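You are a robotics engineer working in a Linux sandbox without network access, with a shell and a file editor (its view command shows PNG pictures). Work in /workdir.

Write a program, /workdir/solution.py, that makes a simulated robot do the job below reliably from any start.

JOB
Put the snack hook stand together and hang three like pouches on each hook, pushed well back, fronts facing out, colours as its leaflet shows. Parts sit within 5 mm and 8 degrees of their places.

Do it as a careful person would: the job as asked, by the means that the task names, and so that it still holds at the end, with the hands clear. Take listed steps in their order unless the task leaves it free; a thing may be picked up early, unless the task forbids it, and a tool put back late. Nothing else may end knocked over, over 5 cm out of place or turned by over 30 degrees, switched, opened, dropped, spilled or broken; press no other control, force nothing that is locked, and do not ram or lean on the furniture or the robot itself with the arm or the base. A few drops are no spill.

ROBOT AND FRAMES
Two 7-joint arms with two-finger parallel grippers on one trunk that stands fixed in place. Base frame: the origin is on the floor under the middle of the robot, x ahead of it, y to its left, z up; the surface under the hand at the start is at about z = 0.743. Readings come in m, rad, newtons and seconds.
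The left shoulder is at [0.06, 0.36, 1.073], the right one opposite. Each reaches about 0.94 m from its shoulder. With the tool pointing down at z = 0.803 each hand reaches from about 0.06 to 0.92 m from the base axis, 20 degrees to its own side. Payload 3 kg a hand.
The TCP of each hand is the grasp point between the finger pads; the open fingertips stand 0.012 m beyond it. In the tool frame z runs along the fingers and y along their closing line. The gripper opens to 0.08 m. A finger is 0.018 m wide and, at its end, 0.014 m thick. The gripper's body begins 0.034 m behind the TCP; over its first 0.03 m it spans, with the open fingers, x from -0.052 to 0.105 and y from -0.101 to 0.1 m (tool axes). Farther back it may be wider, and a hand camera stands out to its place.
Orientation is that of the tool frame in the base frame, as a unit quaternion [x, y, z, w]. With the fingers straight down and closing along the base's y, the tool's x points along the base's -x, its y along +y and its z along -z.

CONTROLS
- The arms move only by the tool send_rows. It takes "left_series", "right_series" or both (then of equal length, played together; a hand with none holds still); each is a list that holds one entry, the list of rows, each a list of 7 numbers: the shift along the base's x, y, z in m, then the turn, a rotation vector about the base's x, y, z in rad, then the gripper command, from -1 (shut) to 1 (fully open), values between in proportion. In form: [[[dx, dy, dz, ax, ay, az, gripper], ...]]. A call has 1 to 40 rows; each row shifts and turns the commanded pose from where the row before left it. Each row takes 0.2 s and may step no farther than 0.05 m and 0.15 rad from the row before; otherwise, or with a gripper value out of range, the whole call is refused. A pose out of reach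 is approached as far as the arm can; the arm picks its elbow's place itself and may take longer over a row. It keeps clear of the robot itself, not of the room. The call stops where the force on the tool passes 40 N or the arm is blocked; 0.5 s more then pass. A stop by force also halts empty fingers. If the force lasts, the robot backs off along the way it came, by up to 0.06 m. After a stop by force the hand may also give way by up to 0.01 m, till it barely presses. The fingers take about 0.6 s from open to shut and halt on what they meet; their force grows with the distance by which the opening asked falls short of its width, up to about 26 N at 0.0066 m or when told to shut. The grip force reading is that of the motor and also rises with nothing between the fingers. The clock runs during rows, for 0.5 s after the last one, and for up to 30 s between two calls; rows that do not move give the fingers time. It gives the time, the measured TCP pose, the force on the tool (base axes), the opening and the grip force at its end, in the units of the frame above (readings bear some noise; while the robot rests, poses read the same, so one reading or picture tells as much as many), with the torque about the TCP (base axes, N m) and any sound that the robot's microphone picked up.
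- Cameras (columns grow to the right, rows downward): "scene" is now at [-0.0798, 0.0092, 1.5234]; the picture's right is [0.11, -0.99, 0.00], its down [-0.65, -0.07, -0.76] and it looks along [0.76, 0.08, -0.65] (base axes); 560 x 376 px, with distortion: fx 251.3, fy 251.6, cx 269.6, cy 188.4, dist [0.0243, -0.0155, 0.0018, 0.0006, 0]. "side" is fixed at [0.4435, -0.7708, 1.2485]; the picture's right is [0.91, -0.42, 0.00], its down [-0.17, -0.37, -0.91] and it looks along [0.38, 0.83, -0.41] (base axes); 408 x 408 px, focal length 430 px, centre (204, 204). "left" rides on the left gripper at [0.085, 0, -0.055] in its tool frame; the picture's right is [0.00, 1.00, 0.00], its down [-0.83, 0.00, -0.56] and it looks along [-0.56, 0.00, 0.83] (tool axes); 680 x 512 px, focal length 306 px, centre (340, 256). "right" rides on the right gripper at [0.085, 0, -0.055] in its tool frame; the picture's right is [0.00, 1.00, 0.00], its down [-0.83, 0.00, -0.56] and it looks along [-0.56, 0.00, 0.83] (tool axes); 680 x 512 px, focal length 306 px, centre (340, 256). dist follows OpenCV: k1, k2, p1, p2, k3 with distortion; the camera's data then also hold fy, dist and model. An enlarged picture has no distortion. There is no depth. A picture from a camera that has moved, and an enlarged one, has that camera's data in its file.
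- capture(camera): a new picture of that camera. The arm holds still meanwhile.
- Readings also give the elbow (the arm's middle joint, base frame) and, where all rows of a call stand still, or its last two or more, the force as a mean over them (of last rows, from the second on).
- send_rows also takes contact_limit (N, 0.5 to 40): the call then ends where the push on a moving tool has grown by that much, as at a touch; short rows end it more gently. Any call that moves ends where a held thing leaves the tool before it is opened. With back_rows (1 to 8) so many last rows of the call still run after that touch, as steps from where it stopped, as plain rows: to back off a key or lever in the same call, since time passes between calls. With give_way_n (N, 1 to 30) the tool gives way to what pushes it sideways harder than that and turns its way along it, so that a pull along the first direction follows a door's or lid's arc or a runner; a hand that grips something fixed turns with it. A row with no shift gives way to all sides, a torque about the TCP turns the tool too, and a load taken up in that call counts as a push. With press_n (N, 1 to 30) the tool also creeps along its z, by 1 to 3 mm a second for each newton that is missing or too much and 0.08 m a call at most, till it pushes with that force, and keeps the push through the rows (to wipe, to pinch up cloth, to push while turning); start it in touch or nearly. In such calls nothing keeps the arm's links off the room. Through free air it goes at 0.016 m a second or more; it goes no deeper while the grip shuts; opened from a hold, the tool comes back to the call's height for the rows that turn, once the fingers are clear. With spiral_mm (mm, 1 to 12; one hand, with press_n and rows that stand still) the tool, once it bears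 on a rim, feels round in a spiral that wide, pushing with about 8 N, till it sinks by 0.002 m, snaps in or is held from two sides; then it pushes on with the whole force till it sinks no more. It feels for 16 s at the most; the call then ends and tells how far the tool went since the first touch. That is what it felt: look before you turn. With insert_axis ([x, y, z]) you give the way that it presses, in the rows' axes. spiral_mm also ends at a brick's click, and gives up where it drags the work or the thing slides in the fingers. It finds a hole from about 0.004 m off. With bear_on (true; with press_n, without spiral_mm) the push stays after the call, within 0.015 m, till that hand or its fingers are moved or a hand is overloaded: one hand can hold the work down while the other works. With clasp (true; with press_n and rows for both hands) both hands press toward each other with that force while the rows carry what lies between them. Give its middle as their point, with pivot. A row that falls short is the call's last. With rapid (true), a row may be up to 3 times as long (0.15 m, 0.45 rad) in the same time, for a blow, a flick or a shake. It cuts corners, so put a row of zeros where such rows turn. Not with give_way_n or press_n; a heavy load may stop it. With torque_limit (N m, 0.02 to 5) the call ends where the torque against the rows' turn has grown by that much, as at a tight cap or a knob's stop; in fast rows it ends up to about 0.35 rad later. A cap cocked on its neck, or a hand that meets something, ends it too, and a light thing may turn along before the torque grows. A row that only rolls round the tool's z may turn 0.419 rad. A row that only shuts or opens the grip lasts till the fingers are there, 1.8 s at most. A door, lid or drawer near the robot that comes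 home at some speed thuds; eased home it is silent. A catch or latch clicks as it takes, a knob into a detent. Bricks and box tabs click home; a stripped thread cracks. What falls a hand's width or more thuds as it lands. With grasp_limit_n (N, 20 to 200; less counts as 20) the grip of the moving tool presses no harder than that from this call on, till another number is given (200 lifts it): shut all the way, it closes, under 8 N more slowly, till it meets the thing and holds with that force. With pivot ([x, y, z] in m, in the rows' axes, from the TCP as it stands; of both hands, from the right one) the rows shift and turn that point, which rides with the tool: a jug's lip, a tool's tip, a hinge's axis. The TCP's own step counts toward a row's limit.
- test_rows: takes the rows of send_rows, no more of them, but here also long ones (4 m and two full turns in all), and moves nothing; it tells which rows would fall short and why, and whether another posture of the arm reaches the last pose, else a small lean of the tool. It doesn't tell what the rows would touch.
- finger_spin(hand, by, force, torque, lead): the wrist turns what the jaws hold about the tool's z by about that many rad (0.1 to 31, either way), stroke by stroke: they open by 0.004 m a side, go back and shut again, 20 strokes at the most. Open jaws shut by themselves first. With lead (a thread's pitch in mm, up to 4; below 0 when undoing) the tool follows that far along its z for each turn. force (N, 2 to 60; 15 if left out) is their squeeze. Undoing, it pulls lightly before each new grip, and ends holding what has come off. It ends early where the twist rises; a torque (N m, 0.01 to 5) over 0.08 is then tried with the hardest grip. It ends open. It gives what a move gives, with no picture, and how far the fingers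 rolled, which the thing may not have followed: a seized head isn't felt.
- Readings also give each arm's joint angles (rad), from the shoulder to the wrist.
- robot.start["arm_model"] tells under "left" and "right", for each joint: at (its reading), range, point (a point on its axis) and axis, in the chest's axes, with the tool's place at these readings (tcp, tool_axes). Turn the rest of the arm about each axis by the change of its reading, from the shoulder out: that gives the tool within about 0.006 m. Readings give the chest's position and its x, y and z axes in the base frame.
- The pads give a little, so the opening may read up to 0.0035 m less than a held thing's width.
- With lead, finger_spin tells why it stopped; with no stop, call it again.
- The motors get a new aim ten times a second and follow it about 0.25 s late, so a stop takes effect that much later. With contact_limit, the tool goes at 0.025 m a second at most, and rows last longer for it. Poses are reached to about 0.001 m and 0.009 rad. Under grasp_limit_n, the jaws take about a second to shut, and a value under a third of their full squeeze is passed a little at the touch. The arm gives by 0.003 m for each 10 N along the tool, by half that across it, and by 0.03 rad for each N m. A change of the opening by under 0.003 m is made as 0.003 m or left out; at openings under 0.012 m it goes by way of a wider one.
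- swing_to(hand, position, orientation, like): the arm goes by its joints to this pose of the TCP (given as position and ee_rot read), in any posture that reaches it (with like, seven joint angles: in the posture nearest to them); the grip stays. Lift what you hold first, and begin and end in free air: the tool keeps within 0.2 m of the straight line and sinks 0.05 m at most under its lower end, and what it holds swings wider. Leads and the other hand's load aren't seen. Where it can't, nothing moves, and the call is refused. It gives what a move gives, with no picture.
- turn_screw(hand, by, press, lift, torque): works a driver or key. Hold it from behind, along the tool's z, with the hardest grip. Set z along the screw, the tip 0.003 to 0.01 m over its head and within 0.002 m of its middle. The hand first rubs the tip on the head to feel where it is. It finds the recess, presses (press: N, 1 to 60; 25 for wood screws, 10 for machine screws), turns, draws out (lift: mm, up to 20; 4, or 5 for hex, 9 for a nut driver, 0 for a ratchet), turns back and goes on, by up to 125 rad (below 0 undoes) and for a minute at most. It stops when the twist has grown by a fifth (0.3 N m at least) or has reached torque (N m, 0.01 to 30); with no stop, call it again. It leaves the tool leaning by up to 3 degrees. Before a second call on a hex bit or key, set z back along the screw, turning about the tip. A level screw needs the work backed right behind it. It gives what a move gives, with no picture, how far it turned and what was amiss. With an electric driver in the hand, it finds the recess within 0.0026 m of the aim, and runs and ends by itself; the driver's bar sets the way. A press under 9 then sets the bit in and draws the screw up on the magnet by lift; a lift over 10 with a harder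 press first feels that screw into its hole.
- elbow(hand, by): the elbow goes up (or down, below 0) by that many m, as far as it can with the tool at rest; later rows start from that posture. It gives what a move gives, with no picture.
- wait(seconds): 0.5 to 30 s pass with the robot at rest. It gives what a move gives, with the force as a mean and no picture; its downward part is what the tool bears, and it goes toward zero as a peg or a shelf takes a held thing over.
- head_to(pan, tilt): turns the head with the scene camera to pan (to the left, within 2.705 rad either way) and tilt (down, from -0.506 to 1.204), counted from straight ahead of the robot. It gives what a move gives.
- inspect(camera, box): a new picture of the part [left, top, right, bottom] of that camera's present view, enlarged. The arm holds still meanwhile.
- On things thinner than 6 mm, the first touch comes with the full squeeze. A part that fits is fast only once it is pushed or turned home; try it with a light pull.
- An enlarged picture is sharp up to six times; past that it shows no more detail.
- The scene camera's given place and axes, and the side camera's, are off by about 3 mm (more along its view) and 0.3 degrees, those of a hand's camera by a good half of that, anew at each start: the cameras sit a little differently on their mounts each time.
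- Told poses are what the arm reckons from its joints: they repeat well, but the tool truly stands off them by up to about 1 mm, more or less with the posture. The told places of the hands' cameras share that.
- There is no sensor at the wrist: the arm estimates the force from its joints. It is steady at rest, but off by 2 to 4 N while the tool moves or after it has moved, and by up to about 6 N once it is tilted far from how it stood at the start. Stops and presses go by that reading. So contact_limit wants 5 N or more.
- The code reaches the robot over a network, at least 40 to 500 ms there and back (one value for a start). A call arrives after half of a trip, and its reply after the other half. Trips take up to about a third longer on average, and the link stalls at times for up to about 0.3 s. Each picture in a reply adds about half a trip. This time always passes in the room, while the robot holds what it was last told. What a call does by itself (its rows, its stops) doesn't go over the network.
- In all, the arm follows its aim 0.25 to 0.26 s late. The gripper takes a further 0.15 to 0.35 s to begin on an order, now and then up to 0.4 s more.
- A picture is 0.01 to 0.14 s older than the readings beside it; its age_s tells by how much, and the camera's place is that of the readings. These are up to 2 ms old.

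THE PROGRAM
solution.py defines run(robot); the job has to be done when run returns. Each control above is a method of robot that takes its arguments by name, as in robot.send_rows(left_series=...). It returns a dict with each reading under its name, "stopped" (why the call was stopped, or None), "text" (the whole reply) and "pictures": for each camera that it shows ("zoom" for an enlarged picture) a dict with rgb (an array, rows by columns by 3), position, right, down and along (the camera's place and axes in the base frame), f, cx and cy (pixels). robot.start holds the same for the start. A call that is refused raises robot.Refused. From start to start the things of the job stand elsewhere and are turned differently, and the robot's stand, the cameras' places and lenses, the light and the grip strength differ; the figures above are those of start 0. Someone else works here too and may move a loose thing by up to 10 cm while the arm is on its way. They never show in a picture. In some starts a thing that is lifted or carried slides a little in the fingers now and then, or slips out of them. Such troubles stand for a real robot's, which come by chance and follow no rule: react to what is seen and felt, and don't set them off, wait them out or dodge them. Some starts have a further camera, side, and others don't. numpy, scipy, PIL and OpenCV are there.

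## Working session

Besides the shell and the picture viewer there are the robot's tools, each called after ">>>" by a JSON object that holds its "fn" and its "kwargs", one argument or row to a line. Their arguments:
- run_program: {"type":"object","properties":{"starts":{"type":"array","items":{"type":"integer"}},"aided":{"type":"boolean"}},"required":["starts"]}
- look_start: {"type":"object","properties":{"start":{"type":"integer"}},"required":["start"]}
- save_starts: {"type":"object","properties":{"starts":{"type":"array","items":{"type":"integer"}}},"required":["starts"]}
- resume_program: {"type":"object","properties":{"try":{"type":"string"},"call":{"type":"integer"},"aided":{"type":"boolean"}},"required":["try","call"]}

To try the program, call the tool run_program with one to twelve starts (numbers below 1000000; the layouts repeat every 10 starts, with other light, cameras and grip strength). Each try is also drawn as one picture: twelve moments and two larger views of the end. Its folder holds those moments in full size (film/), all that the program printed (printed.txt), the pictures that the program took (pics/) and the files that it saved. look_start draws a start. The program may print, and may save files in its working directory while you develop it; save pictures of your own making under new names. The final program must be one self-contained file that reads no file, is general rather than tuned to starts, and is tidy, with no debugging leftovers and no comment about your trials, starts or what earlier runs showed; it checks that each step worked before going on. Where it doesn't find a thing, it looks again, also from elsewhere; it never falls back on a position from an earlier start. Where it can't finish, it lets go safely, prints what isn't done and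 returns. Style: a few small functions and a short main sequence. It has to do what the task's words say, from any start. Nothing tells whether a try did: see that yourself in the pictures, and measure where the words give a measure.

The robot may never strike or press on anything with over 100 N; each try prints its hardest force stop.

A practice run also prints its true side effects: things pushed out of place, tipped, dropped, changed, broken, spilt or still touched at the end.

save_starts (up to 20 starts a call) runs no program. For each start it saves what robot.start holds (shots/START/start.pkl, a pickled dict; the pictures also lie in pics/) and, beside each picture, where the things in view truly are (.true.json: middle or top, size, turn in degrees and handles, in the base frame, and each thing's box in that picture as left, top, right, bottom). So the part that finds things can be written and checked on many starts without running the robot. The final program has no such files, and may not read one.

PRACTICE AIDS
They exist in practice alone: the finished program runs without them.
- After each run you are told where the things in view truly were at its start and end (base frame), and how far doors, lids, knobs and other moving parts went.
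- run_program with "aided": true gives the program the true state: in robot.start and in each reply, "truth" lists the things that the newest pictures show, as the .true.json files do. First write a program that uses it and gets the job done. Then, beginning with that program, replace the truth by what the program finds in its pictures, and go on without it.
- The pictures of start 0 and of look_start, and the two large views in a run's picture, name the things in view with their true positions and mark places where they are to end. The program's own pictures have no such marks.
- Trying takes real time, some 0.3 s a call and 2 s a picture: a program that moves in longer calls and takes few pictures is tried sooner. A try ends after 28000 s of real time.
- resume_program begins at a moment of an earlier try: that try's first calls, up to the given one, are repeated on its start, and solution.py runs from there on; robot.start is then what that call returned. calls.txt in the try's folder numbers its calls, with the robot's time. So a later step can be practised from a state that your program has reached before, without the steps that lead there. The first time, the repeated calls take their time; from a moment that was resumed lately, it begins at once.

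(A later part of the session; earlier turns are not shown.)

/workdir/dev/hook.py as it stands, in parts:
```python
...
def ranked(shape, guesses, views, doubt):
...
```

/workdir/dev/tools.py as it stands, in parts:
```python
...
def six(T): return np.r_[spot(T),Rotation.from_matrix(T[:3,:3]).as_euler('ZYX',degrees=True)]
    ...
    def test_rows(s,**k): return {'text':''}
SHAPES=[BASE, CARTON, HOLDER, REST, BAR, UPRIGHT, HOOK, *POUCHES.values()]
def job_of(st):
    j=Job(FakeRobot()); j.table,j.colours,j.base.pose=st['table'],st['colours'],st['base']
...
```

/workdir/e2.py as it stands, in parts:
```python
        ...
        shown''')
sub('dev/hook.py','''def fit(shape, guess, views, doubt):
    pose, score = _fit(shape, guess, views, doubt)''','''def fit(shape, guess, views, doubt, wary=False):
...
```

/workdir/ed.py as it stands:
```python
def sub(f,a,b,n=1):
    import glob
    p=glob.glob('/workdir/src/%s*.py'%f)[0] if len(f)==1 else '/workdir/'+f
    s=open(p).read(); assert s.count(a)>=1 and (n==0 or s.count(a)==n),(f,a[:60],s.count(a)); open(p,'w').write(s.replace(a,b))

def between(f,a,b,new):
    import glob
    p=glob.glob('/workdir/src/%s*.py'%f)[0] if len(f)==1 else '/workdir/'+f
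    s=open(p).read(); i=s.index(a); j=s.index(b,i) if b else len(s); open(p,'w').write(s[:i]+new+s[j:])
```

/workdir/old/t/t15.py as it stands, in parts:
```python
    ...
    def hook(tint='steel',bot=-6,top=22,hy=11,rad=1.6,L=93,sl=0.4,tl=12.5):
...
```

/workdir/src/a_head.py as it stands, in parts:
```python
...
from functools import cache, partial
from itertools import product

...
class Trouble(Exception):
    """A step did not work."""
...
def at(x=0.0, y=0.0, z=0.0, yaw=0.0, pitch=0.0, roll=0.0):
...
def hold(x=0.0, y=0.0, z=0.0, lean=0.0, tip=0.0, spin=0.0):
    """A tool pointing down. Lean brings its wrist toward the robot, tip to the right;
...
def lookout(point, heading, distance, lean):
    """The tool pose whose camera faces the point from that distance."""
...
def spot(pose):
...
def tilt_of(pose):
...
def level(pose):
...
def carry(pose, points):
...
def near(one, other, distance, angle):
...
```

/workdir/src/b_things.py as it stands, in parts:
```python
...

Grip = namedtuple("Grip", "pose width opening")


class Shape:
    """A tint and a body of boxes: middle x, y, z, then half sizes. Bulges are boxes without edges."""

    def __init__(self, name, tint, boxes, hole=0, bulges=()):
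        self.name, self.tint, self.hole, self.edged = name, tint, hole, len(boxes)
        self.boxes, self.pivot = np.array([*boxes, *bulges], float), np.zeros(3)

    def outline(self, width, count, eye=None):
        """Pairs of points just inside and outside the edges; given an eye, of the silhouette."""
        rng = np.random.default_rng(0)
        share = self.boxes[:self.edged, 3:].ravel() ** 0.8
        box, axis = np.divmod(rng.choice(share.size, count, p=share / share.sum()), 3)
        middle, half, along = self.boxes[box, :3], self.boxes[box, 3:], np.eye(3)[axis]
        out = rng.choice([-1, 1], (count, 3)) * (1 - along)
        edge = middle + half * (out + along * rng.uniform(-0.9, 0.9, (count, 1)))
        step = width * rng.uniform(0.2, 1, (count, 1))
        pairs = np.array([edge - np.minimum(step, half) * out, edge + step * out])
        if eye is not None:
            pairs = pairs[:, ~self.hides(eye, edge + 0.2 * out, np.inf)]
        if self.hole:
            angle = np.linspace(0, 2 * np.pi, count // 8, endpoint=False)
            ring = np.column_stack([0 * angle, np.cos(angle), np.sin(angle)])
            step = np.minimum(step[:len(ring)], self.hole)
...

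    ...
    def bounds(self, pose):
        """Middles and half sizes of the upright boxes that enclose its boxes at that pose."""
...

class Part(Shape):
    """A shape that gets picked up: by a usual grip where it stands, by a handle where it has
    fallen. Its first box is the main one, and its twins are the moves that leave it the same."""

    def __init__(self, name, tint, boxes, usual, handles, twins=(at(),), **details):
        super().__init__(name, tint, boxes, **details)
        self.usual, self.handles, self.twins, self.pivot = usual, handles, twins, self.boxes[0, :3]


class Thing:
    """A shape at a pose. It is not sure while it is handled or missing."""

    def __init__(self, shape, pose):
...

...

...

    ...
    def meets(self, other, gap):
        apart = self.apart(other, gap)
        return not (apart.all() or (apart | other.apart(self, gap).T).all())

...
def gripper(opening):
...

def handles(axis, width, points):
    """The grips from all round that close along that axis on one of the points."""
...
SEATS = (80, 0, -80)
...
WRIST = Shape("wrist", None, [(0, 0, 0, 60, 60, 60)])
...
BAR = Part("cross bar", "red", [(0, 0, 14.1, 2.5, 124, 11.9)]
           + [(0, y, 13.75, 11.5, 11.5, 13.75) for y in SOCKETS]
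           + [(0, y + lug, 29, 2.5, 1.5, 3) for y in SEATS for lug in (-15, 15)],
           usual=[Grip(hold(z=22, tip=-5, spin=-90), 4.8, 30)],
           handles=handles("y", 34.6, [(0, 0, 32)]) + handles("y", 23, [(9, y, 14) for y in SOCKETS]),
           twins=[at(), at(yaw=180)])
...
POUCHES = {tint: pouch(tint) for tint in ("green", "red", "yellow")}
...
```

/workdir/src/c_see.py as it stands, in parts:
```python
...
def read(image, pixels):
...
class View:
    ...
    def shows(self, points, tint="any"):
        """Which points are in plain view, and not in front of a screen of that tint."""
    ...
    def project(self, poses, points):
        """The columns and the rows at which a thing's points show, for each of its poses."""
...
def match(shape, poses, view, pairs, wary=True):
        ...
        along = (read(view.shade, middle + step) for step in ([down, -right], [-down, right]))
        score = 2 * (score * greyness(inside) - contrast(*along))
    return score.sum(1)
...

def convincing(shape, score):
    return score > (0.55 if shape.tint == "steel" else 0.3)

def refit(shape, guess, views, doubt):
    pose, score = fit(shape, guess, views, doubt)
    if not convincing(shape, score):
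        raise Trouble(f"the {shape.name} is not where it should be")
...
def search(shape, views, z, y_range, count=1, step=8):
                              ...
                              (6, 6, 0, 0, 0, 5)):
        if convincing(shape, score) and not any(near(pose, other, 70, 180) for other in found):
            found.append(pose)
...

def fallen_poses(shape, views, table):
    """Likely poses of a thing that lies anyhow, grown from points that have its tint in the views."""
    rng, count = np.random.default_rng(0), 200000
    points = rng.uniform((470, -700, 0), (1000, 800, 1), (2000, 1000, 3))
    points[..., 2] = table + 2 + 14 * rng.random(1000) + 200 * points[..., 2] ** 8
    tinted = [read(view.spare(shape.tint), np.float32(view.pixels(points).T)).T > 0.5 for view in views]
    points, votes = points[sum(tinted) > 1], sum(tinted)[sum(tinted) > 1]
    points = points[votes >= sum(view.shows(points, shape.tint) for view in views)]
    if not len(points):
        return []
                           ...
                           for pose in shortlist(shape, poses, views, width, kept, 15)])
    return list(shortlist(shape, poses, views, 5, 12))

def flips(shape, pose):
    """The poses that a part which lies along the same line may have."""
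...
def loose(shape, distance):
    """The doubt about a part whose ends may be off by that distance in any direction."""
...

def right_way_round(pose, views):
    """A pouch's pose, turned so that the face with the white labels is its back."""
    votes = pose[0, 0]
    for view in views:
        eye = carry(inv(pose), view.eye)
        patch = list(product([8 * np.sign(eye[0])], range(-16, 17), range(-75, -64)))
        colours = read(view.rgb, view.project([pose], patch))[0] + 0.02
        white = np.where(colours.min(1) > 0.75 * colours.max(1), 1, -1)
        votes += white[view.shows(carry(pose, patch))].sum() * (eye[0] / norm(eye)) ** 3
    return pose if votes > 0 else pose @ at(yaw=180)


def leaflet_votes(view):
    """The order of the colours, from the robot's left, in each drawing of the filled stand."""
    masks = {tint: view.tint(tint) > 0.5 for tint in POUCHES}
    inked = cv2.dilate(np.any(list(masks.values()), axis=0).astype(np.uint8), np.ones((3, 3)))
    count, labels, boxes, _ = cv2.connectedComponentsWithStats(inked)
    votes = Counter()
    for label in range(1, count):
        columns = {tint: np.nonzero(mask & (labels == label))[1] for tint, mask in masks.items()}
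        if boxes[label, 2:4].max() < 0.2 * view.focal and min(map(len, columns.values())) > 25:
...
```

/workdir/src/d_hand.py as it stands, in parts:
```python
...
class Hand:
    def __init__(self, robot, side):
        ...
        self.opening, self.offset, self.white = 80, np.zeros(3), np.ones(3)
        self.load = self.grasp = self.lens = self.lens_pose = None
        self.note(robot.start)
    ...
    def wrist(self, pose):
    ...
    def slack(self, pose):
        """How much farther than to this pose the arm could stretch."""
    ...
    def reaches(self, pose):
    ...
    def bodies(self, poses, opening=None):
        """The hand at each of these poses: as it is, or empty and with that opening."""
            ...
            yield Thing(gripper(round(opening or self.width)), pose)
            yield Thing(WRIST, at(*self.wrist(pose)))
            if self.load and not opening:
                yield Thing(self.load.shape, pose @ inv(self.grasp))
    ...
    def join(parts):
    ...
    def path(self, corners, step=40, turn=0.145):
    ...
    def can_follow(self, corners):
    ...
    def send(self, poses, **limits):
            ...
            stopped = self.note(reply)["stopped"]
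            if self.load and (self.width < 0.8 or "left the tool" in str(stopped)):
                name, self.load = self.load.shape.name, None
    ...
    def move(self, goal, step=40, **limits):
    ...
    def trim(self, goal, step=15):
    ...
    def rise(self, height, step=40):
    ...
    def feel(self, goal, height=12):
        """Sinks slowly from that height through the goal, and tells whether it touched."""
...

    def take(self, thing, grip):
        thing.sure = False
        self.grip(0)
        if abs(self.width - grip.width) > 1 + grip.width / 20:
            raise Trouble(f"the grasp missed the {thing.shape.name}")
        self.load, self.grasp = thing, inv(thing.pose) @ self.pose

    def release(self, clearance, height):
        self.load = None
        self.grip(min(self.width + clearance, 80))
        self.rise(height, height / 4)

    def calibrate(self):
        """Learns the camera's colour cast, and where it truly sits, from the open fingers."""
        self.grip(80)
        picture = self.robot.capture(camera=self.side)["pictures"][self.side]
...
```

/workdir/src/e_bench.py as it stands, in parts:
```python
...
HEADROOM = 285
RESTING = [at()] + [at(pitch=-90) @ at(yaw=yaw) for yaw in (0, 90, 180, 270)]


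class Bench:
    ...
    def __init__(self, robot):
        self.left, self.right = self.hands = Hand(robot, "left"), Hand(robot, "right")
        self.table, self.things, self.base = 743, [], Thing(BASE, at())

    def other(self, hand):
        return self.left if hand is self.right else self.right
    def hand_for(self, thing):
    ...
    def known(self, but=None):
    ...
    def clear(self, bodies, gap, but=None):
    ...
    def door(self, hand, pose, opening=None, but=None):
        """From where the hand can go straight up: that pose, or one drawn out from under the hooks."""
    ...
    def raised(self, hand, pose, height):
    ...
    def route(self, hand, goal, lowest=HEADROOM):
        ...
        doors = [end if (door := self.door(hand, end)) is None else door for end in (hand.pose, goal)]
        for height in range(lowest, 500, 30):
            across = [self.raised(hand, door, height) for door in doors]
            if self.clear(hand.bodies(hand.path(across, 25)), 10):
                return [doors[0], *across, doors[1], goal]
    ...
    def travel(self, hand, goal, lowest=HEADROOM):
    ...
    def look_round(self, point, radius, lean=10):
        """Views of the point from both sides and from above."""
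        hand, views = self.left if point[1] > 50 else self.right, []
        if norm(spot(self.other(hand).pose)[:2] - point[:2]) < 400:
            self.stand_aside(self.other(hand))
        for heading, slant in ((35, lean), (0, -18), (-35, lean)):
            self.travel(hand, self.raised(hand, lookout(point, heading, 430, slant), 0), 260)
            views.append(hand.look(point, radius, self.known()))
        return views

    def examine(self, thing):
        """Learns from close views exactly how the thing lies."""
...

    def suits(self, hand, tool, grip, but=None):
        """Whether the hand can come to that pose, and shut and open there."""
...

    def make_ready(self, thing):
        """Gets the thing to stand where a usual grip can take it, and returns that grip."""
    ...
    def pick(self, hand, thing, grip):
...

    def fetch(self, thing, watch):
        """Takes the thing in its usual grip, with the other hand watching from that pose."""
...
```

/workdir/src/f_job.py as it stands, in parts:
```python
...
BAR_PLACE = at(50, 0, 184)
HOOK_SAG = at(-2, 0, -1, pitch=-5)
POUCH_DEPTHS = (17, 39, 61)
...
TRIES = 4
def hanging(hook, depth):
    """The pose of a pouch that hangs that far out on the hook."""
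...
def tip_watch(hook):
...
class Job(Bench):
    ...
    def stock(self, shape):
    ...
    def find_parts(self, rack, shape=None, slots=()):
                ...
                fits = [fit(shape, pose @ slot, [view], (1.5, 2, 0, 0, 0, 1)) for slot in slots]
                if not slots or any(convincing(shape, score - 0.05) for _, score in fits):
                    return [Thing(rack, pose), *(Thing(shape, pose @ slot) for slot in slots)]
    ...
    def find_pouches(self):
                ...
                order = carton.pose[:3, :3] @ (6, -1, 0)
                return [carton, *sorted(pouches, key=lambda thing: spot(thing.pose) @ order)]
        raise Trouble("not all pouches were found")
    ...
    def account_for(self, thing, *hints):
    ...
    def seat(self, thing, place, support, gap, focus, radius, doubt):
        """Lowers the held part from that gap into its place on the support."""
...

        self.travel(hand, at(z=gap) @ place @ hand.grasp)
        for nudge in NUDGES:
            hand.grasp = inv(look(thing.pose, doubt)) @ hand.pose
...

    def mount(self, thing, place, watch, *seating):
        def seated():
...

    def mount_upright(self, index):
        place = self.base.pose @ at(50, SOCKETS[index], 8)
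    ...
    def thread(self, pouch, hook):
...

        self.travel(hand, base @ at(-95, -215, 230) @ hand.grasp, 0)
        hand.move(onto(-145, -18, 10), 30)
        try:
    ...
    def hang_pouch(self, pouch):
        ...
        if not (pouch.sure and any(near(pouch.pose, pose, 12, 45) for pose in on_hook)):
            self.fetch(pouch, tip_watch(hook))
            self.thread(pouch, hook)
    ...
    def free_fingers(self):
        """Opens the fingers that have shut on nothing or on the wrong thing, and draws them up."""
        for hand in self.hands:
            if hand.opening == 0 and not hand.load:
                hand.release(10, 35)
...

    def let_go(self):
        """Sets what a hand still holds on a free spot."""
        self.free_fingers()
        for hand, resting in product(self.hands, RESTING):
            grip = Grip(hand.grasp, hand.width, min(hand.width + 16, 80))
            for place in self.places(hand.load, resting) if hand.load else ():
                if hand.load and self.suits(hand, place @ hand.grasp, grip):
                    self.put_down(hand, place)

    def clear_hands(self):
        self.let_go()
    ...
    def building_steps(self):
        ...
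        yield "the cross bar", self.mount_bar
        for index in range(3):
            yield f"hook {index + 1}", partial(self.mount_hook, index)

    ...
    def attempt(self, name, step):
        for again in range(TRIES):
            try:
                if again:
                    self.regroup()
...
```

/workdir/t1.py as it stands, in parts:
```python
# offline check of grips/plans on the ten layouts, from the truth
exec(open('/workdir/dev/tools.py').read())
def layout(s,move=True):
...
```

View /workdir/v/a.png

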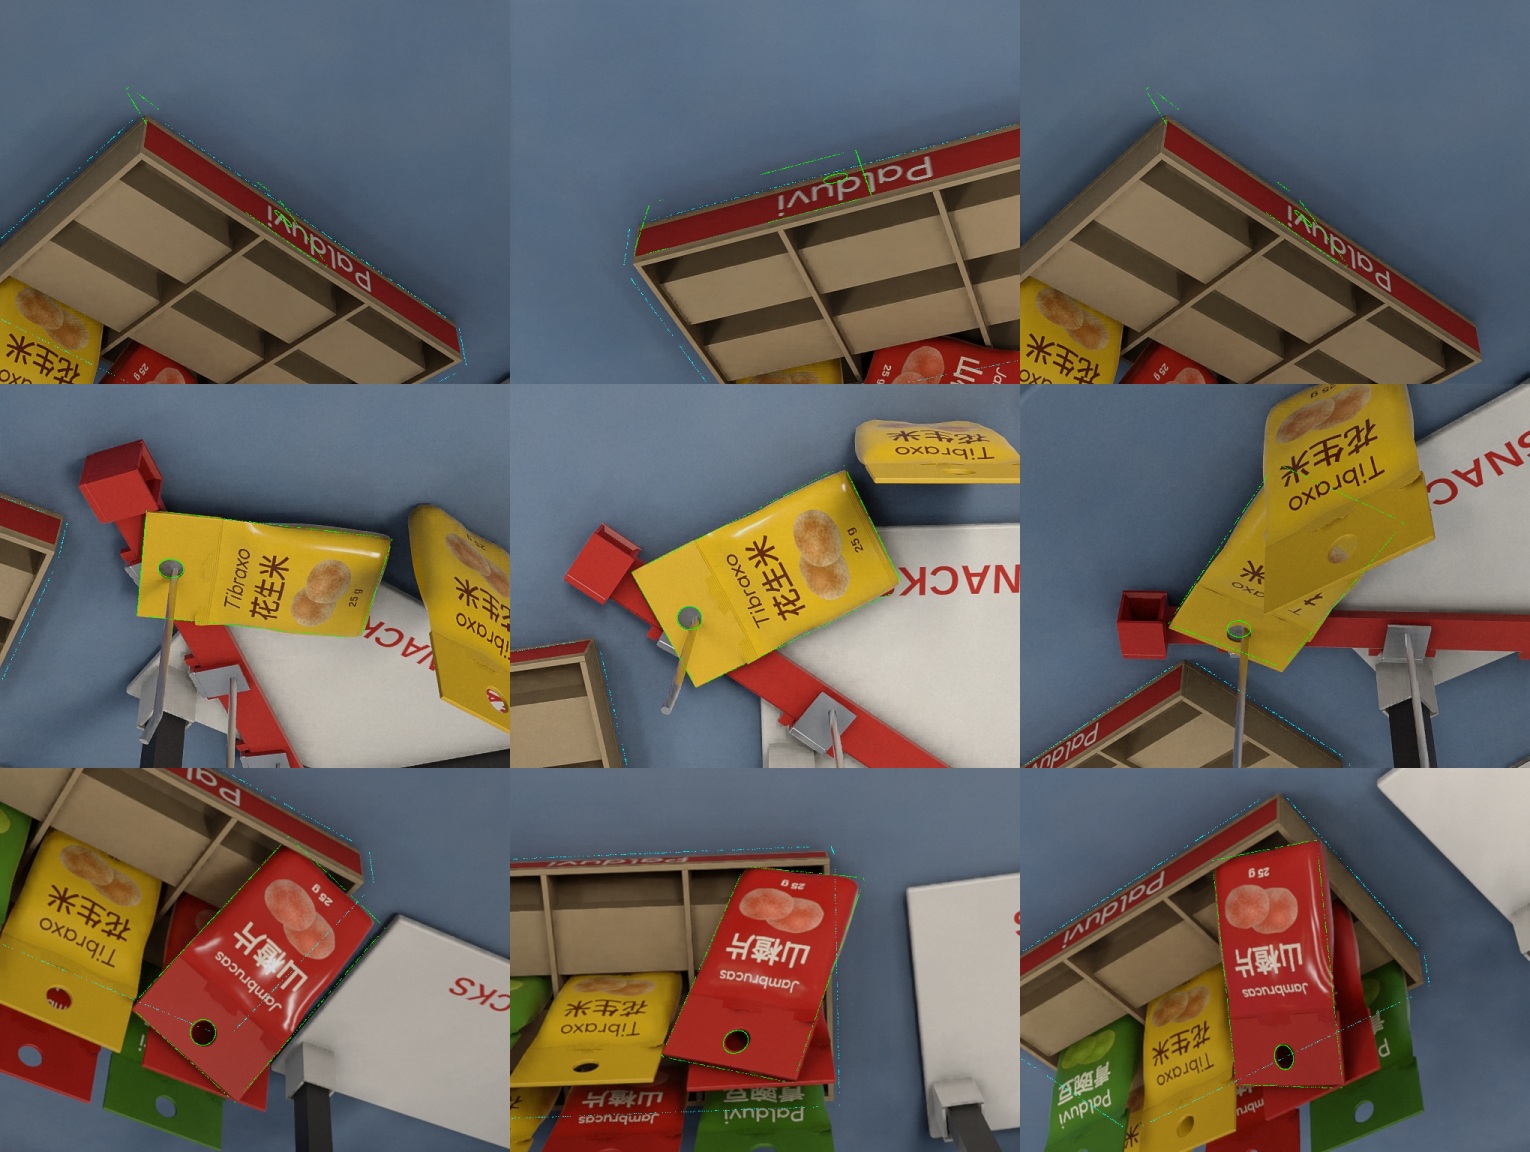

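```bash
cd /workdir && cat > t12.py <<'E'
exec(open('t1.py').read())
j=layout(0,False)
print([tuple(six(layout(s,False).base.pose)[[0,1,3]].round().astype(int).tolist()) for s in range(10)])
def mx(h,T): return [next(x for x in range(950,400,-5) if h.slack(at(x,y,j.table)@T)>10) for y in(-50,0,50,100,150,200)]
for l in(25,35,45): print('upr',l,mx(j.left,at(50,-135,8)@hold(z=188,lean=l)))
for l in(-5,-15,-20): print('bar',l,mx(j.left,BAR_PLACE@hold(z=22,tip=l,spin=-90)),next(g for g in range(40) if Thing(Shape('',None,gripper(30).boxes[4:]),hold(z=22,tip=l,spin=-90)).meets(Thing(BAR,at()),g)))
for l in(-20,-24,-28): print('hook',l,mx(j.left,BAR_PLACE@at(0,-80,8)@hold(z=23,tip=l,spin=-90)),[next(g for g in range(99) if Thing(Shape('',None,gripper(30).boxes[4:]),at(0,y,8)@hold(z=23,tip=l,spin=-90)).meets(Thing(BAR,at()),g)) for y in SEATS])
print('pouch',mx(j.right,at(-32,80,182)@POUCHES['red'].usual[0].pose))
print('push',mx(j.left,at(20,-80,200)@hold(lean=20)))
print([tuple(six(layout(s).base.pose)[[0,1,3]].round().astype(int).tolist()) for s in range(10)])
E
python t12.py
```

```text
[(741, 129, -1), (783, 34, -3), (719, 16, 1), (815, 141, 8), (808, 138, 0), (751, 128, 6), (772, 27, -2), (713, 61, 17), (793, -21, 8), (781, 2, -8)]
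upr 25 [670, 715, 750, 780, 805, 825]
upr 35 [695, 740, 775, 805, 830, 850]
upr 45 [715, 760, 795, 825, 850, 870]
bar -5 [695, 720, 745, 760, 775, 785] 23
bar -15 [715, 740, 760, 775, 785, 795] 15
bar -20 [725, 745, 765, 780, 790, 795] 7
hook -20 [680, 710, 735, 755, 770, 780] [28, 14, 16]
hook -24 [690, 715, 740, 760, 775, 785] [27, 7, 7]
hook -28 [695, 725, 745, 765, 780, 790] [23, 0, 0]
pouch [825, 800, 775, 740, 705, 660]
push [730, 765, 800, 825, 845, 860]
[(721, 129, 1), (728, 34, -3), (719, 16, 1), (715, 141, 8), (718, 138, 8), (721, 128, 7), (722, 27, -3), (713, 61, 17), (698, -21, -2), (711, 2, -6)]
```

```bash
cd /workdir && grep -h "draw_base_near" runs/029_start43/printed.txt | cut -c1-110 | head -12; ls old; grep -il "socket" old/*.py | head; grep -n -i "def .*\(drag\|pull\|draw\)" old/*.py old/*/*.py | head
```

```text
  #30 60s L attempt/draw_base_near/travel n25 p[ 901.3  155.1 1027.2] F[-1.  -0.6  0.2] w80.0 J[ 0.1  0.9  0.2
  #31 62s L attempt/draw_base_near/travel n5 p[903.3 154.6 827.6] F[-0.2 -0.2  0.1] w80.0 J[ 0.2  1.2  0.1  0.
FIT 18 draw_base_near base 0.69 at [815.  141.7 742.3   8.1   0.    0. ] d [ 0.7 -1.2  0.   0.5  0.   0. ] err
  #33 64s L draw_base_near/feel/trim n4 p[903.  154.2 772. ] F[-0.8 -0.2  0.9] w80.0 J[ 0.2  1.4  0.1  0.7 -0.
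  #34 65s L draw_base_near/feel/trim n1 p[903.  154.5 770.2] F[-1.1 -0.3  0.5] w80.0 J[ 0.2  1.4  0.1  0.7 -0.
  #35 66s L draw_base_near/feel/trim n1 p[903.8 154.5 771.6] F[-1.3 -0.4 -0.7] w80.0 J[ 0.2  1.4  0.1  0.7 -0.
  #36 69s L attempt/draw_base_near/feel n10 p[903.3 153.6 757. ] F[-1.7 -0.9 -0.1] w80.0 J[ 0.2  1.5  0.1  0.6
  #37 71s L _run_code/attempt/draw_base_near n7 p[872.6 152.  762.8] F[13.7  1.2  3.7] w80.0 J[ 0.2  1.2  0.1 
  #38 72s L _run_code/attempt/draw_base_near n3 p[867.3 147.5 791.5] F[-1.2 -0.1 -1.8] w80.0 J[ 0.2  1.1  0.1 
  #39 73s L attempt/draw_base_near/rise n2 p[867.8 147.6 841.8] F[-0.5 -1.2 -0.5] w80.0 J[ 0.2  1.   0.1  1.2 
FIT 19 draw_base_near base 0.76 at [795.1 139.9 742.3   8.5   0.    0. ] d [11.   1.   0.   0.3  0.   0. ] err
  #41 75s L draw_base_near/feel/trim n5 p[883.3 152.5 771. ] F[-0.6  0.  -1.1] w80.0 J[ 0.2  1.4  0.2  0.7 -0.
src_014
src_021
src_029
src_030
t
old/src_014/d_job.py:71:    def draw_base_near(self):
old/src_021/d_job.py:106:    def draw_base_near(self):
old/src_029/f_job.py:124:    def draw_base_near(self):
old/src_030/f_job.py:125:    def draw_base_near(self):grep: old/*.py: No such file or directory
grep: old/*.py: No such file or directory
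```

```bash
cd /workdir && for w in "push_back" "pick" "thread" "last_look"; do for c in red yellow green; do echo -n "$w $c: "; cat runs/02[6-9]*/printed.txt runs/030_start5[48]/printed.txt | grep -E "^FIT [0-9]+ $w $c" | awk '{print $6}' | sort -n | tr '\n' ' ' | cut -c1-130; echo; done; done; grep -E "^FIT [0-9]+ push_back red pouch 0.[0-3]" runs/02[6-9]*/printed.txt runs/030_start5[48]/printed.txt | sed -E 's/ at \[[^]]*\]//; s/  */ /g' | cut -c1-170
```

```text
push_back red: 0.11 0.21 0.22 0.22 0.22 0.23 0.23 0.23 0.50 0.52 0.54 0.58 0.61 0.61 0.62 0.62 0.64 0.69 

push_back yellow: 0.05 0.11 0.37 0.38 0.39 0.45 0.46 0.47 0.47 0.47 0.48 0.52 0.53 0.54 0.54 0.56 0.56 0.59 

push_back green: 0.28 0.29 0.46 0.47 0.49 0.49 0.53 0.55 0.60 0.61 0.62 0.62 0.63 0.63 

pick red: 0.46 0.48 0.49 0.49 0.49 0.50 0.51 0.51 0.51 0.51 0.52 0.52 0.52 0.52 0.52 0.52 0.54 0.54 

pick yellow: 0.05 0.27 0.27 0.29 0.30 0.30 0.34 0.39 0.41 0.43 0.43 0.44 0.45 0.45 0.46 0.46 0.47 0.48 0.48 0.49 0.50 0.51 0.52 0.55 

pick green: 0.40 0.42 0.44 0.46 0.46 0.47 0.47 0.48 0.48 0.49 0.50 0.50 0.50 0.51 0.52 0.53 0.53 0.53 0.54 0.54 0.54 0.54 

thread red: 0.45 0.47 0.49 0.49 0.52 0.52 0.52 0.53 0.54 0.55 0.57 0.61 0.62 

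thread yellow: 0.00 0.00 0.00 0.15 0.15 0.16 0.16 0.55 0.57 0.58 0.59 0.59 0.59 0.59 0.59 0.60 0.61 0.62 0.62 0.63 0.63 0.65 0.65 

thread green: 0.29 0.57 0.57 0.57 0.59 0.59 0.59 0.59 0.60 0.61 0.61 0.61 0.61 0.61 0.61 0.61 0.62 0.63 0.65 0.68 0.79 0.79 0.82 

last_look red: 0.36 0.48 0.48 

last_look yellow: 0.32 0.34 0.43 

last_look green: 0.33 0.35 0.36 

runs/026_start41/printed.txt:FIT 109 push_back red pouch 0.23 d [-0.9 -0.2 0.8 -0.5 -0.3 -0.9] err[-1.2 0.1 -0.1 -0.5 -0.3 -0.9] tilt 2
runs/026_start41/printed.txt:FIT 114 push_back red pouch 0.23 d [-0.9 -0.9 0.7 -0.4 -0.4 -0.8] err[-0.3 0. -0.3 -1.1 -0.4 -0.8] tilt 2
runs/026_start41/printed.txt:FIT 119 push_back red pouch 0.23 d [ 0.8 -0. 0.7 -0.1 -0.4 -0.8] err[-0.4 0.3 -0.2 0.2 -0.4 -0.8] tilt 2
runs/026_start41/printed.txt:FIT 151 push_back red pouch 0.11 d [-1.7 -0.8 1.6 0.3 1.7 -1.3] err[-0.8 -0.3 -0.1 -0.3 1.7 -1.3] tilt 2
runs/026_start43/printed.txt:FIT 90 push_back red pouch 0.21 d [-1.4 0.2 0.6 0.1 -0.6 -0.9] err[-1.8 -1. -0.9 0.3 -0.6 -0.9] tilt 2
runs/026_start43/printed.txt:FIT 95 push_back red pouch 0.22 d [-1.6 -0.3 0.7 0.1 -0.5 -0.9] err[-0.8 -1.3 -0.7 0.3 -0.5 -0.9] tilt 2
runs/026_start43/printed.txt:FIT 100 push_back red pouch 0.22 d [-1. -0.8 0.4 0.2 -0.3 0.3] err[-0.9 -1.5 -1.1 -0.6 -0.3 0.3] tilt 2
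runs/026_start43/printed.txt:FIT 105 push_back red pouch 0.22 d [-0.3 -0.3 0.4 0.6 -0.6 -0.5] err[-1.5 -1. -1. 0.8 -0.6 -0.5] tilt 2
```

```bash
cd /workdir && cat > e6.py <<'E'
from ed import *
# ---- things
between('b','class Shape:','    def outline(','''class Shape:
    """A tint and a body of boxes: middle x, y, z, then half sizes. Bulges are boxes without edges.
    Proof is the least score at which it counts as seen."""

    def __init__(self, name, tint, boxes, hole=0, bulges=(), proof=0.3):
        self.name, self.tint, self.hole, self.edged, self.proof = name, tint, hole, len(boxes), proof
        self.boxes, self.pivot = np.array([*boxes, *bulges], float), np.zeros(3)
        self.radius = norm(abs(self.boxes[:, :3]) + self.boxes[:, 3:], axis=1).max()

''')
between('b','class Part(','class Thing:','''class Part(Shape):
    """A shape that gets picked up: by a usual grip where it stands, by a handle where it has
    fallen. Its first box is the main one, and its twins are the moves that leave it the same."""

    def __init__(self, name, tint, boxes, usual, handles, twins=(at(),), **details):
        super().__init__(name, tint, boxes, **details)
        self.usual, self.handles, self.twins, self.pivot = usual, handles, twins, self.boxes[0, :3]
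        topple = at(roll=90) if self.boxes[0, 3] > self.boxes[0, 4] else at(pitch=90)
        self.attitudes = {"standing": at(), "on one side": topple, "on the other": inv(topple)}


''')
sub('b','''        apart = self.apart(other, gap)
''','''        if norm(spot(self.pose) - spot(other.pose)) > self.shape.radius + other.shape.radius + gap:
            return False
        apart = self.apart(other, gap)
''')
between('b','def handles(',None,'''def handles(axis, width, points, squeeze=80):
    """The grips from all round that close along that axis on one of the points."""
    turn = {"x": at(yaw=90), "y": at(), "z": at(roll=90)}[axis]
    return [Grip(at(*point) @ turn @ hold(lean=lean, spin=spin), width, min(width + 22, 80), squeeze)
            for point, lean, spin in product(points, range(-180, 180, 9), (0, 180))]


def pouch(tint):
    pinch = hold(0, -18, -4, tip=18, spin=90) @ at(z=-12)
    return Part(tint + " pouch", tint, [(0, 0, -43, 1, 33, 57)], hole=6, bulges=[(0, 0, -62, 9.5, 20, 25)],
                usual=[Grip(at(z=-100, pitch=-lean) @ at(z=100) @ pinch, 1.8, 28) for lean in range(7)],
                handles=handles("y", 66, [(0, 0, -42), (0, 0, -80)], squeeze=14)
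                + handles("x", 1.8, [(0, -19, -4), (0, 19, -4)]))


SOCKETS = (-135, 135)
SEATS = (80, 0, -80)
TABLE = Shape("table", None, [(800, 0, -50, 2000, 2000, 50)])
LINK = Shape("arm", None, [(0, 0, 0, 60, 60, 60)])
HOLDER = Shape("holder", "wood", [(0, 0, 6, 35, 60, 6)] + [(0, y, 24, 14, 14, 12) for y in (-30, 30)])
REST = Shape("hook rest", "wood", [(-20, 0, 4, 40, 75, 4), (0, 0, 26, 2.5, 75, 19)])
CARTON = Shape("carton", "wood", [(0, 0, -90, 70, 114, 14)])
BANNER = Shape("carton's banner", "red", [(-70, 0, -90, 3, 114, 14)])
BASE = Shape("base", "grey", [(0, 0, 4, 75, 150, 4)] + [(50, y, 23, 11.5, 11.5, 15) for y in SOCKETS])
POSTS = Shape("pair of uprights", "black", [(50, y, 123, 8, 8, 85) for y in SOCKETS])
UPRIGHT = Part("upright", "black", [(0, 0, 100, 8, 8, 100)],
               usual=[Grip(hold(z=188, lean=32), 16, 36)],
               handles=handles("y", 16, [(0, 0, 180), (0, 0, 150), (0, 0, 110)]),
               twins=[at(0, 0, z, yaw, 0, roll) for yaw in (0, 90, 180, 270) for z, roll in ((0, 0), (200, 180))])
BAR = Part("cross bar", "red", [(0, 0, 14.1, 2.5, 124, 11.9)]
           + [(0, y, 13.75, 11.5, 11.5, 13.75) for y in SOCKETS]
           + [(0, y + lug, 29, 2.5, 1.5, 3) for y in SEATS for lug in (-15, 15)],
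           usual=[Grip(hold(z=22, tip=-14, spin=-90), 4.8, 30)],
           handles=handles("y", 34.6, [(0, y, 32) for y in SEATS]) + handles("y", 23, [(9, y, 14) for y in SOCKETS])
           + handles("z", 23.8, [(0, y, 14) for y in SEATS]) + handles("x", 4.8, [(0, y, 14) for y in SEATS]),
           twins=[at(), at(yaw=180)], proof=0.5)
HOOK = Part("hook", "steel", [(-49.5, 0, 0, 44, 1.4, 1.4), (0, 0, 8, 5.75, 11, 14)]
            + [(-93 - x, 0, 0.4 * x, 1.25, 1.3, 1.3) for x in np.arange(1.25, 12, 2.5)],
            usual=[Grip(hold(z=23, tip=-22, spin=-90), 11.3, 30)],
            handles=handles("x", 11.3, [(0, 0, 19), (0, -8, 8), (0, 8, 8)])
            + handles("y", 22, [(0, 0, 10)]) + handles("z", 28, [(0, 0, 8)])
            + [grip for axis in "yz" for grip in handles(axis, 2.8, [(-30, 0, 0), (-75, 0, 0)])], proof=0.5)
TIP = Shape("hook's tip", "steel", [(-75.5, 0, 0, 17.5, 1.4, 1.4), *HOOK.boxes[2:]], proof=0.55)
POUCHES = {tint: pouch(tint) for tint in ("green", "red", "yellow")}
HEADERS = {tint: Shape(tint + " pouch", tint, [(0, 0, -4, 1, 33, 18)], hole=6, proof=0.2) for tint in POUCHES}
''')
sub('b','namedtuple("Grip", "pose width opening")','namedtuple("Grip", "pose width opening squeeze", defaults=[80])')
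# ---- seeing
between('c','def convincing(','def refit(','')
sub('c','if not convincing(shape, score):','if score < shape.proof:')
sub('c','if convincing(shape, score) and not any','if score > shape.proof and not any')
sub('c','score = 2 * (score * greyness','score = 2.4 * (score * greyness')
sub('c','''def fallen_poses(shape, views, table):
    """Likely poses of a thing that lies anyhow, grown from points that have its tint in the views."""''','''def fallen_poses(shape, views, ground, radius):
    """Likely poses of a thing that lies anyhow near that point of the table. They are grown
    from points that have its tint in all views that show them."""''')
between('c','    points = rng.uniform((470','    tinted =','''    points = ground + rng.uniform((-radius, -radius, 2), (radius, radius, 16), (1000, 1000, 3))
    points[..., 2] += 200 * rng.random(1000) ** 6
''')
sub('c','''    points = points[votes >= sum(view.shows(points, shape.tint) for view in views)]
''','''    points = points[(votes >= sum(view.shows(points, shape.tint) for view in views)) & within_reach(points)]
''')
sub('c','views, 5, 12))','views, 5, 6))')
sub('c','def fallen_poses(','''def within_reach(points):
    return abs(points[..., 0] - 730) < 250


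def fallen_poses(''')
between('c','def right_way_round(','def leaflet_votes(','''def right_way_round(pose, views):
    """A pouch's pose, turned so that its plain end is the top and its white labels are at the back."""
    def colours(view, patch):
        return (read(view.rgb, view.project([pose], patch))[0] + 0.02)[view.shows(carry(pose, patch))]

    def plainness(view, top):
        seen = colours(view, list(product([0], [*range(-24, -9), *range(10, 25)], range(top - 22, top))))
        return -np.log((seen / seen.sum(1, keepdims=True)).std(0).sum()) if len(seen) > 400 else np.nan

    if np.nansum([plainness(view, -72) - plainness(view, 8) for view in views]) > 2:
        pose = pose @ at(z=-86, roll=180)
    votes = pose[0, 0]
    for view in views:
        eye = carry(inv(pose), view.eye)
        seen = colours(view, list(product([8 * np.sign(eye[0])], range(-16, 17), range(-75, -64))))
        votes += np.where(seen.min(1) > 0.75 * seen.max(1), 1, -1).sum() * (eye[0] / norm(eye)) ** 3
    return pose if votes > 0 else pose @ at(yaw=180)


''')
# ---- hand
sub('d','''            yield Thing(WRIST, at(*self.wrist(pose)))
''','''            wrist = self.wrist(pose)
            yield from (Thing(LINK, at(*wrist + part * (self.shoulder - wrist))) for part in (0, 0.15))
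''')
sub('d','self.width < 0.8 or','self.width < self.opening + 0.8 or')
between('d','    def take(','    def calibrate(','''    def take(self, thing, grip):
        thing.sure, self.last_grip = False, grip
        self.grip(max(grip.width - grip.squeeze, 0))
        leeway = 1 + grip.width / 20
        if not (self.opening + 1 if self.opening else grip.width - leeway) < self.width < grip.width + leeway:
            raise Trouble(f"the grasp missed the {thing.shape.name}")
        self.load, self.grasp = thing, inv(thing.pose) @ self.pose

    def release(self, clearance, height):
        width = max(self.width, self.last_grip.width)
        self.load = self.last_grip = None
        self.grip(min(width + clearance, 80))
        self.rise(height, height / 4)

''')
sub('d','self.load = self.grasp = self.lens','self.load = self.grasp = self.last_grip = self.lens')
# ---- bench
sub('e','''RESTING = [at()] + [at(pitch=-90) @ at(yaw=yaw) for yaw in (0, 90, 180, 270)]
''','''STANDING, LYING = ["standing"], ["on one side", "on the other"]
SKEWS = [at(yaw=yaw, roll=roll) for yaw, roll in product((0, -22, 22), repeat=2)]
''')
sub('e','''self.table, self.things, self.base = 743, [], Thing(BASE, at())
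''','''self.table, self.things, self.base = 743, [], Thing(BASE, at())
        self.setbacks = 0
''')
sub('e','''        for height in range(lowest, 500, 30):
            across = [self.raised(hand, door, height) for door in doors]
            if self.clear(hand.bodies(hand.path(across, 25)), 10):''','''        for height in range(0 if hand.load else lowest, 500, 30):
            across = [self.raised(hand, door, height) for door in doors]
            if self.clear(hand.bodies(hand.path(across, 25)[1:-1]), 12):''')
sub('e','''        hand, views = self.left if point[1] > 50 else self.right, []
''','''        hand, views = self.left if point[1] > 50 else self.right, []
        aim = np.clip(point, (590, -600, self.table), (950, 700, self.table + 150))
''')
sub('e','lookout(point, heading, 430, slant), 0), 260)\n','lookout(aim, heading, 430, slant), 0), 260)\n            hand.grip(80)\n')
between('e','    def examine(','    def suits(','''    def sightings(self, thing, guesses, views):
        """The fits of a missing thing that put it to rest on something, and not in another's place."""
        def possible(other):
            alike = [it.middle() - other.middle() for it in self.known() if it.shape is thing.shape]
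            return (other.middle()[2] > self.table - 3 and not self.clear([other], 8)
                    and all(norm(offset) > 14 for offset in alike))

        return [(pose, score) for pose, score in ranked(thing.shape, guesses, views, loose(thing.shape, 4))
                if possible(Thing(thing.shape, pose))]

    def examine(self, thing):
        """Learns from close views exactly how the thing lies."""
        shape, thing.sure, score = thing.shape, False, 0
        views = self.look_round(thing.middle(), shape.boxes[0, 3:].max() + 45)
        guesses = [thing.pose, *fallen_poses(shape, views, np.r_[thing.middle()[:2], self.table], 80)]
        for _ in range(3):
            for thing.pose, score in self.sightings(thing, guesses, views)[:1]:
                guesses = flips(shape, thing.pose)
        if shape.hole:
            thing.pose = right_way_round(thing.pose, views)
        thing.sure = score > shape.proof
        return thing.sure

    def track_down(self, thing, hints):
        """Looks for a missing thing: where it was last, then where it came from, then all over."""
        shape, last, home = thing.shape, thing.middle()[:2], spot(thing.home)[:2]
        hints, examined = [thing.pose, thing.home, *hints], []
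        for where, lean in ((0.8 * last + 0.2 * home, 10), (0.2 * last + 0.8 * home, 0), (last, -5),
                            ((700, -350), 0), ((700, 50), 10), ((700, 450), 0)):
            ground = np.r_[where, self.table]
            views = self.look_round(ground, 400, lean)
            for pose, score in self.sightings(thing, hints + fallen_poses(shape, views, ground, 280), views)[:3]:
                thing.pose = pose
                if score > 0.8 * shape.proof and all(norm(thing.middle() - it) > 30 for it in examined):
                    examined.append(thing.middle())
                    if self.examine(thing):
                        return
        thing.pose = hints[0]
        raise Trouble(f"the {shape.name} was not found")

''')
between('e','    def suits(','    def make_ready(','''    def suits(self, hand, tool, grip, but=None, gap=3):
        """Whether the hand can come to that pose, and shut and open there."""
        return (hand.reaches(tool)
                and all(self.clear(hand.bodies([tool], width), gap, but) for width in (grip.opening, grip.width + 9))
                and self.door(hand, at(z=35) @ tool, grip.opening, but) is not None)

    def usual_grip(self, thing, pose):
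        """The usual grip that would take the thing at that pose, if there is one."""
        grips = thing.shape.usual if tilt_of(pose) < 12 else []
        return next((grip for grip in grips
                     if self.suits(self.hand_for(thing), level(pose) @ grip.pose, grip, thing)), None)

    def places(self, thing, attitude):
        """Free places where the thing can rest that way, the handiest first."""
        middles, halves = thing.shape.bounds(thing.shape.attitudes[attitude])
        settled = at(*-middles[0, :2], (halves - middles)[:, 2].max()) @ thing.shape.attitudes[attitude]
        spots = [at(x, y, self.table) for x, y in product((610, 660, 710), range(-450, 551, 50))]
        spots.sort(key=lambda it: norm(spot(it) - thing.middle()) - 3 * min(it[0, 3], 660))
        places = [it @ at(yaw=yaw) @ settled for it in (self.base.pose @ at(-45, 0, 8), *spots)
                  for yaw in sorted(range(-150, 181, 30), key=abs)]
        gap = 35 if attitude in LYING else 15
        return [place for place in places
                if self.clear([Thing(thing.shape, at(z=gap + 1) @ place)], gap, thing)
                and (attitude in LYING or self.usual_grip(thing, place))]

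    def shifts(self, thing, places, attitudes, skews=SKEWS[:1], gap=3):
        """The ways to take the thing by a handle and rest it elsewhere, the steepest grips first.
        Fingers that come a little askew square it up as they shut."""
        options, rng = [], np.random.default_rng(self.setbacks)
        for grip, attitude in product(thing.shape.handles, attitudes):
            after = tilt_of(thing.shape.attitudes[attitude] @ grip.pose)
            for pose, skew in product(thing.twins(), skews) if after > 115 else ():
                tool = pose @ grip.pose @ skew
                merit = (min(tilt_of(tool), after + 10) + 10 * tool[2, 0] + 200 * np.trace(skew)
                         - norm(spot(grip.pose)[:2]) / 3 + 8 * self.setbacks * rng.random())
                options += [(merit, tool, grip, attitude)] * int(tilt_of(tool) > 115)
        for (_, tool, grip, attitude), hand in product(sorted(options, key=lambda it: -it[0]), self.hands):
            lift = next((z for z in (4, 9, 14) if self.suits(hand, at(z=z) @ tool, grip, gap=gap)), None)
            if lift and self.door(hand, at(z=lift) @ tool @ at(z=-35), grip.opening) is not None:
                pose = tool @ inv(grip.pose)
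                grip = grip._replace(pose=inv(pose) @ at(z=lift) @ tool)
                ends = (place for place in places(attitude) if self.suits(hand, place @ grip.pose, grip, thing))
                yield from ((hand, pose, grip, place) for place in islice(ends, 0, 30, 3))

    def plan_shift(self, thing):
        """A hand, pose, grip and place that stand the thing up, or else lay it where that can be done."""
        def leads_on(place):
            thing.pose, before = place, thing.pose
            found = tilt_of(place) < 45 or any(self.shifts(thing, places, STANDING))
            thing.pose = before
            return found

        places = cache(partial(self.places, thing))
        for way in ((STANDING,), (STANDING + LYING, SKEWS), (STANDING + LYING, SKEWS, -4)):
            for hand, pose, grip, place in self.shifts(thing, places, *way):
                ends = pose @ grip.pose, place @ grip.pose
                tops = [self.raised(hand, end, HEADROOM) for end in ends]
                if leads_on(place) and hand.can_follow([tops[0], ends[0]]) and hand.can_follow([*tops, ends[1]]):
                    return hand, pose, grip, place
        raise Trouble(f"the {thing.shape.name} lies where it cannot be gripped")

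    def put_down(self, hand, place):
        thing = hand.load
        self.travel(hand, at(z=35) @ place @ hand.grasp)
        if hand.feel(place @ hand.grasp, 35):
            hand.rise(1)
        hand.release(16, 35)
        thing.pose = place

    def shift(self, thing):
        hand, pose, grip, place = self.plan_shift(thing)
        hand.grip(grip.opening)
        self.travel(hand, pose @ grip.pose @ at(z=-35))
        hand.trim(pose @ grip.pose @ at(z=-35))
        thing.pose, thing.sure = pose, False
        if any(hand.move(at(z=z) @ pose @ grip.pose, 2, contact_limit=5) for z in (0, -6)):
            hand.rise(1.5)
        hand.take(thing, grip)
        hand.rise(35, 8)
        self.put_down(hand, place)
        if not self.examine(thing):
            raise Trouble(f"the {thing.shape.name} did not stay where it was put")

''')
sub('a','from itertools import product','from itertools import islice, product')
between('e','    def fetch(',None,'''    def fetch(self, thing, goal, watch):
        """Brings the thing to the goal in its usual grip, with the other hand watching from that pose."""
        hand = self.hand_for(thing)
        if not hand.load:
            grip = self.make_ready(thing)
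            self.travel(self.other(hand), watch)
            self.pick(hand, thing, grip)
        self.travel(hand, goal @ hand.grasp)
        self.travel(self.other(hand), watch)
''')
# ---- job
sub('f','any(convincing(shape, score - 0.05) for _, score in fits)','any(score > shape.proof + 0.1 for _, score in fits)')
sub('f','''        self.travel(hand, at(z=gap) @ place @ hand.grasp)
        for nudge''','''        for nudge''')
between('f','    def mount(self','    def mount_upright','''    def mount(self, thing, place, watch, support, gap, *seating):
        def seated():
            middle = at(*thing.shape.pivot)
            return thing.sure and any(near(pose @ middle, place @ middle, 9, 8) for pose in thing.twins())

        self.account_for(thing, place)
        if not seated():
            self.fetch(thing, at(z=gap) @ place, watch)
            self.seat(thing, place, support, gap, *seating)
        if not seated():
            thing.sure = False
            raise Trouble(f"the {thing.shape.name} does not sit right")
        thing.pose, thing.mounted = place, True

''')
sub('f','''        self.travel(hand, base @ at(-95, -215, 230) @ hand.grasp, 0)
''','')
sub('f','self.fetch(pouch, tip_watch(hook))','self.fetch(pouch, self.base.pose @ at(-95, -215, 215), tip_watch(hook))')
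sub('f','return [carton, *sorted(','return [carton, Thing(BANNER, carton.pose), *sorted(')
sub('f','if hand.opening == 0 and not hand.load:','if hand.last_grip and not hand.load:')
between('f','    def let_go(','    def clear_hands','''    def let_go(self):
        """Sets what a hand still holds on a free spot."""
        self.free_fingers()
        for hand, attitude in product(self.hands, STANDING + LYING):
            for place in self.places(hand.load, attitude) if hand.load else ():
                tool = place @ hand.grasp
                if hand.load and tilt_of(tool) > 115 and self.suits(hand, at(z=5) @ tool, hand.last_grip):
                    self.put_down(hand, place)

''')
sub('f','''        for index in range(3):
            yield f"hook {index + 1}", partial(self.mount_hook, index)''','''        for index, name in ((2, "right"), (1, "middle"), (0, "left")):
            yield f"the {name} hook", partial(self.mount_hook, index)''')
sub('f','''        for again in range(TRIES):
            try:
                if again:''','''        for self.setbacks in range(TRIES):
            try:
                if self.setbacks:''')
sub('dev/tools.py','*POUCHES.values()]\ndef job_of','*POUCHES.values(), BANNER]\ndef job_of')
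sub('dev/hook.py','*POUCHES.values()]\ndef _save','*POUCHES.values(), BANNER]\ndef _save')
E
python e6.py; cat > t13.py <<'E'
# Monte Carlo of the shift planner
exec(open('t1.py').read())
def world(s,kind,rng):
    j=layout(s); b=j.base.pose; U,H=j.stock(UPRIGHT),j.stock(HOOK); bar,=j.stock(BAR); j.colours=('red','green','yellow')
    C=j.stock(CARTON)[0]; P=sorted([t for t in j.things if t.shape.hole],key=lambda t:spot(t.pose)@C.pose[:3,:3]@(6,-1,0))
    seq=[(U[0],b@at(50,-135,8)),(U[1],b@at(50,135,8)),(bar,b@BAR_PLACE)]+[(H[i],b@BAR_PLACE@at(0,SEATS[i],8)@HOOK_SAG) for i in(2,1,0)]
    n=Counter()
    for p in P: i=j.colours.index(p.shape.tint); seq.append((p,hanging(Thing(HOOK,seq[5-i][1]),POUCH_DEPTHS[n[i]]))); n[i]+=1
    k=rng.choice([i for i,(t,_) in enumerate(seq) if kind in t.shape.name])
    for t,p in seq[:k]: t.pose=p; t.mounted=True
    t,goal=seq[k]; way=[spot(t.pose),spot(goal)]
    if t.shape.hole: y=(inv(b)@goal)[1,3]; way=[way[0],*carry(b,[(-95,-215,0),(-95,y,0),(-30,y,0)])]
    lean=rng.random()<.3; sh=t.shape
    for _ in range(100000):
        i=rng.integers(len(way)-1); c=way[i]+rng.random()*(way[i+1]-way[i]); c=c[:2]+rng.normal(0,45,2)
        if not 530<c[0]<900: continue
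        R=at(yaw=rng.uniform(0,360) if sh is not BAR else rng.normal(0,30))@(at(0,0,0,0,*rng.normal(0,30,2)) if lean else at())@sh.attitudes[rng.choice(LYING+STANDING*(sh in(BAR,HOOK)))]
        m,h=sh.bounds(R)
        for z in (0,8,28):
            p=at(*c-m[0,:2],j.table+z+(h-m)[:,2].max()+.3)@R
            if j.clear([Thing(sh,p)],0,t): break
        else: continue
        if z==28 and abs(carry(inv(C.pose),np.r_[c,0])[:2]/(70,114)).max()>1: continue
        if lean and j.clear([Thing(sh,at(z=4.5)@p)],4,t): continue
        t.pose=p; return j,t,lean
if sys.argv[0]=='t13.py':
 for kind in sys.argv[2:]:
  res=Counter(); T=[]
  for n in range(int(sys.argv[1])):
    j,t,lean=world(n%10,kind,np.random.default_rng(n)); p0=t.pose; log=[]; t0=time.time()
    def shift(thing):
        h,p,g,pl=j.plan_shift(thing); log.append('%s%d'%(h.side[0],g.width)); thing.pose=pl
    j.shift=shift
    try: j.make_ready(t); res[' '.join(l[1:] for l in log)]+=1
    except Trouble as e: res['FAIL']+=1; q=inv(j.base.pose)@p0; print(' fail',n,'lean'*lean,log,carry(q,t.shape.pivot).round(),six(q)[3:].round(),flush=True)
    T.append(time.time()-t0)
  print(kind,dict(res),'time',np.percentile(T,[50,90,100]).round(),flush=True)
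E
(timeout 550 python t13.py 40 pouch > o1.txt 2>&1 & timeout 550 python t13.py 40 hook > o2.txt 2>&1; wait); cat o1.txt o2.txt
```

```text
 fail 0 lean [] [-12.  84.  43.] [ 151.  -59. -156.]
<sys>:0: UserWarning: Gimbal lock detected. Setting third angle to zero since it is not possible to uniquely determine all angles.
 fail 21  [] [27. 81. 18.] [-4. 90.  0.]
pouch {'FAIL': 2, '66': 12, '1': 1, '66 66': 25} time [ 3.  4. 10.]
 fail 1  [] [72. 61. 14.] [13.  0.  0.]
 fail 3 lean [] [67. 60. 39.] [-47.  16. 148.]
 fail 4  [] [67.  9. 14.] [128.   0.   0.]
 fail 5  [] [40. 63. 19.] [-123.    0.  -90.]
 fail 7  [] [ 14. 120.  19.] [-63.   0. -90.]
 fail 15  [] [79. 74. 11.] [-15.   0.  90.]
 fail 17 lean [] [169. 287.  43.] [-171.   37.  -87.]
 fail 21  [] [115.   5.  14.] [-4.  0.  0.]
 fail 22 lean [] [ 91. 202.  27.] [-91.  15. -79.]
 fail 35  [] [91. -1. 11.] [ -6.   0. -90.]
 fail 38 lean [] [ 45. 166.  62.] [ -26.   46. -117.]
 fail 39  [] [ 26. 238.  19.] [-69.   0. -90.]
hook {'11 11': 6, 'FAIL': 12, '11': 10, '28 11': 8, '2 11': 3, '2': 1} time [  3.  14. 153.]
```

```bash
cd /workdir && python - <<'E'
from ed import *
sub('t13.py',"    lean=rng.random()<.3","    if t.shape is HOOK: way=[way[0],carry(goal,(-110,0,0))]\n    lean=rng.random()<.3")
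E
(timeout 570 python t13.py 40 hook bar > o1.txt 2>&1 & timeout 570 python t13.py 40 upright > o2.txt 2>&1; wait); cat o1.txt o2.txt | grep -v Gimbal
```

```text
upright {'16 16': 7, '16': 33} time [1. 3. 9.]
```

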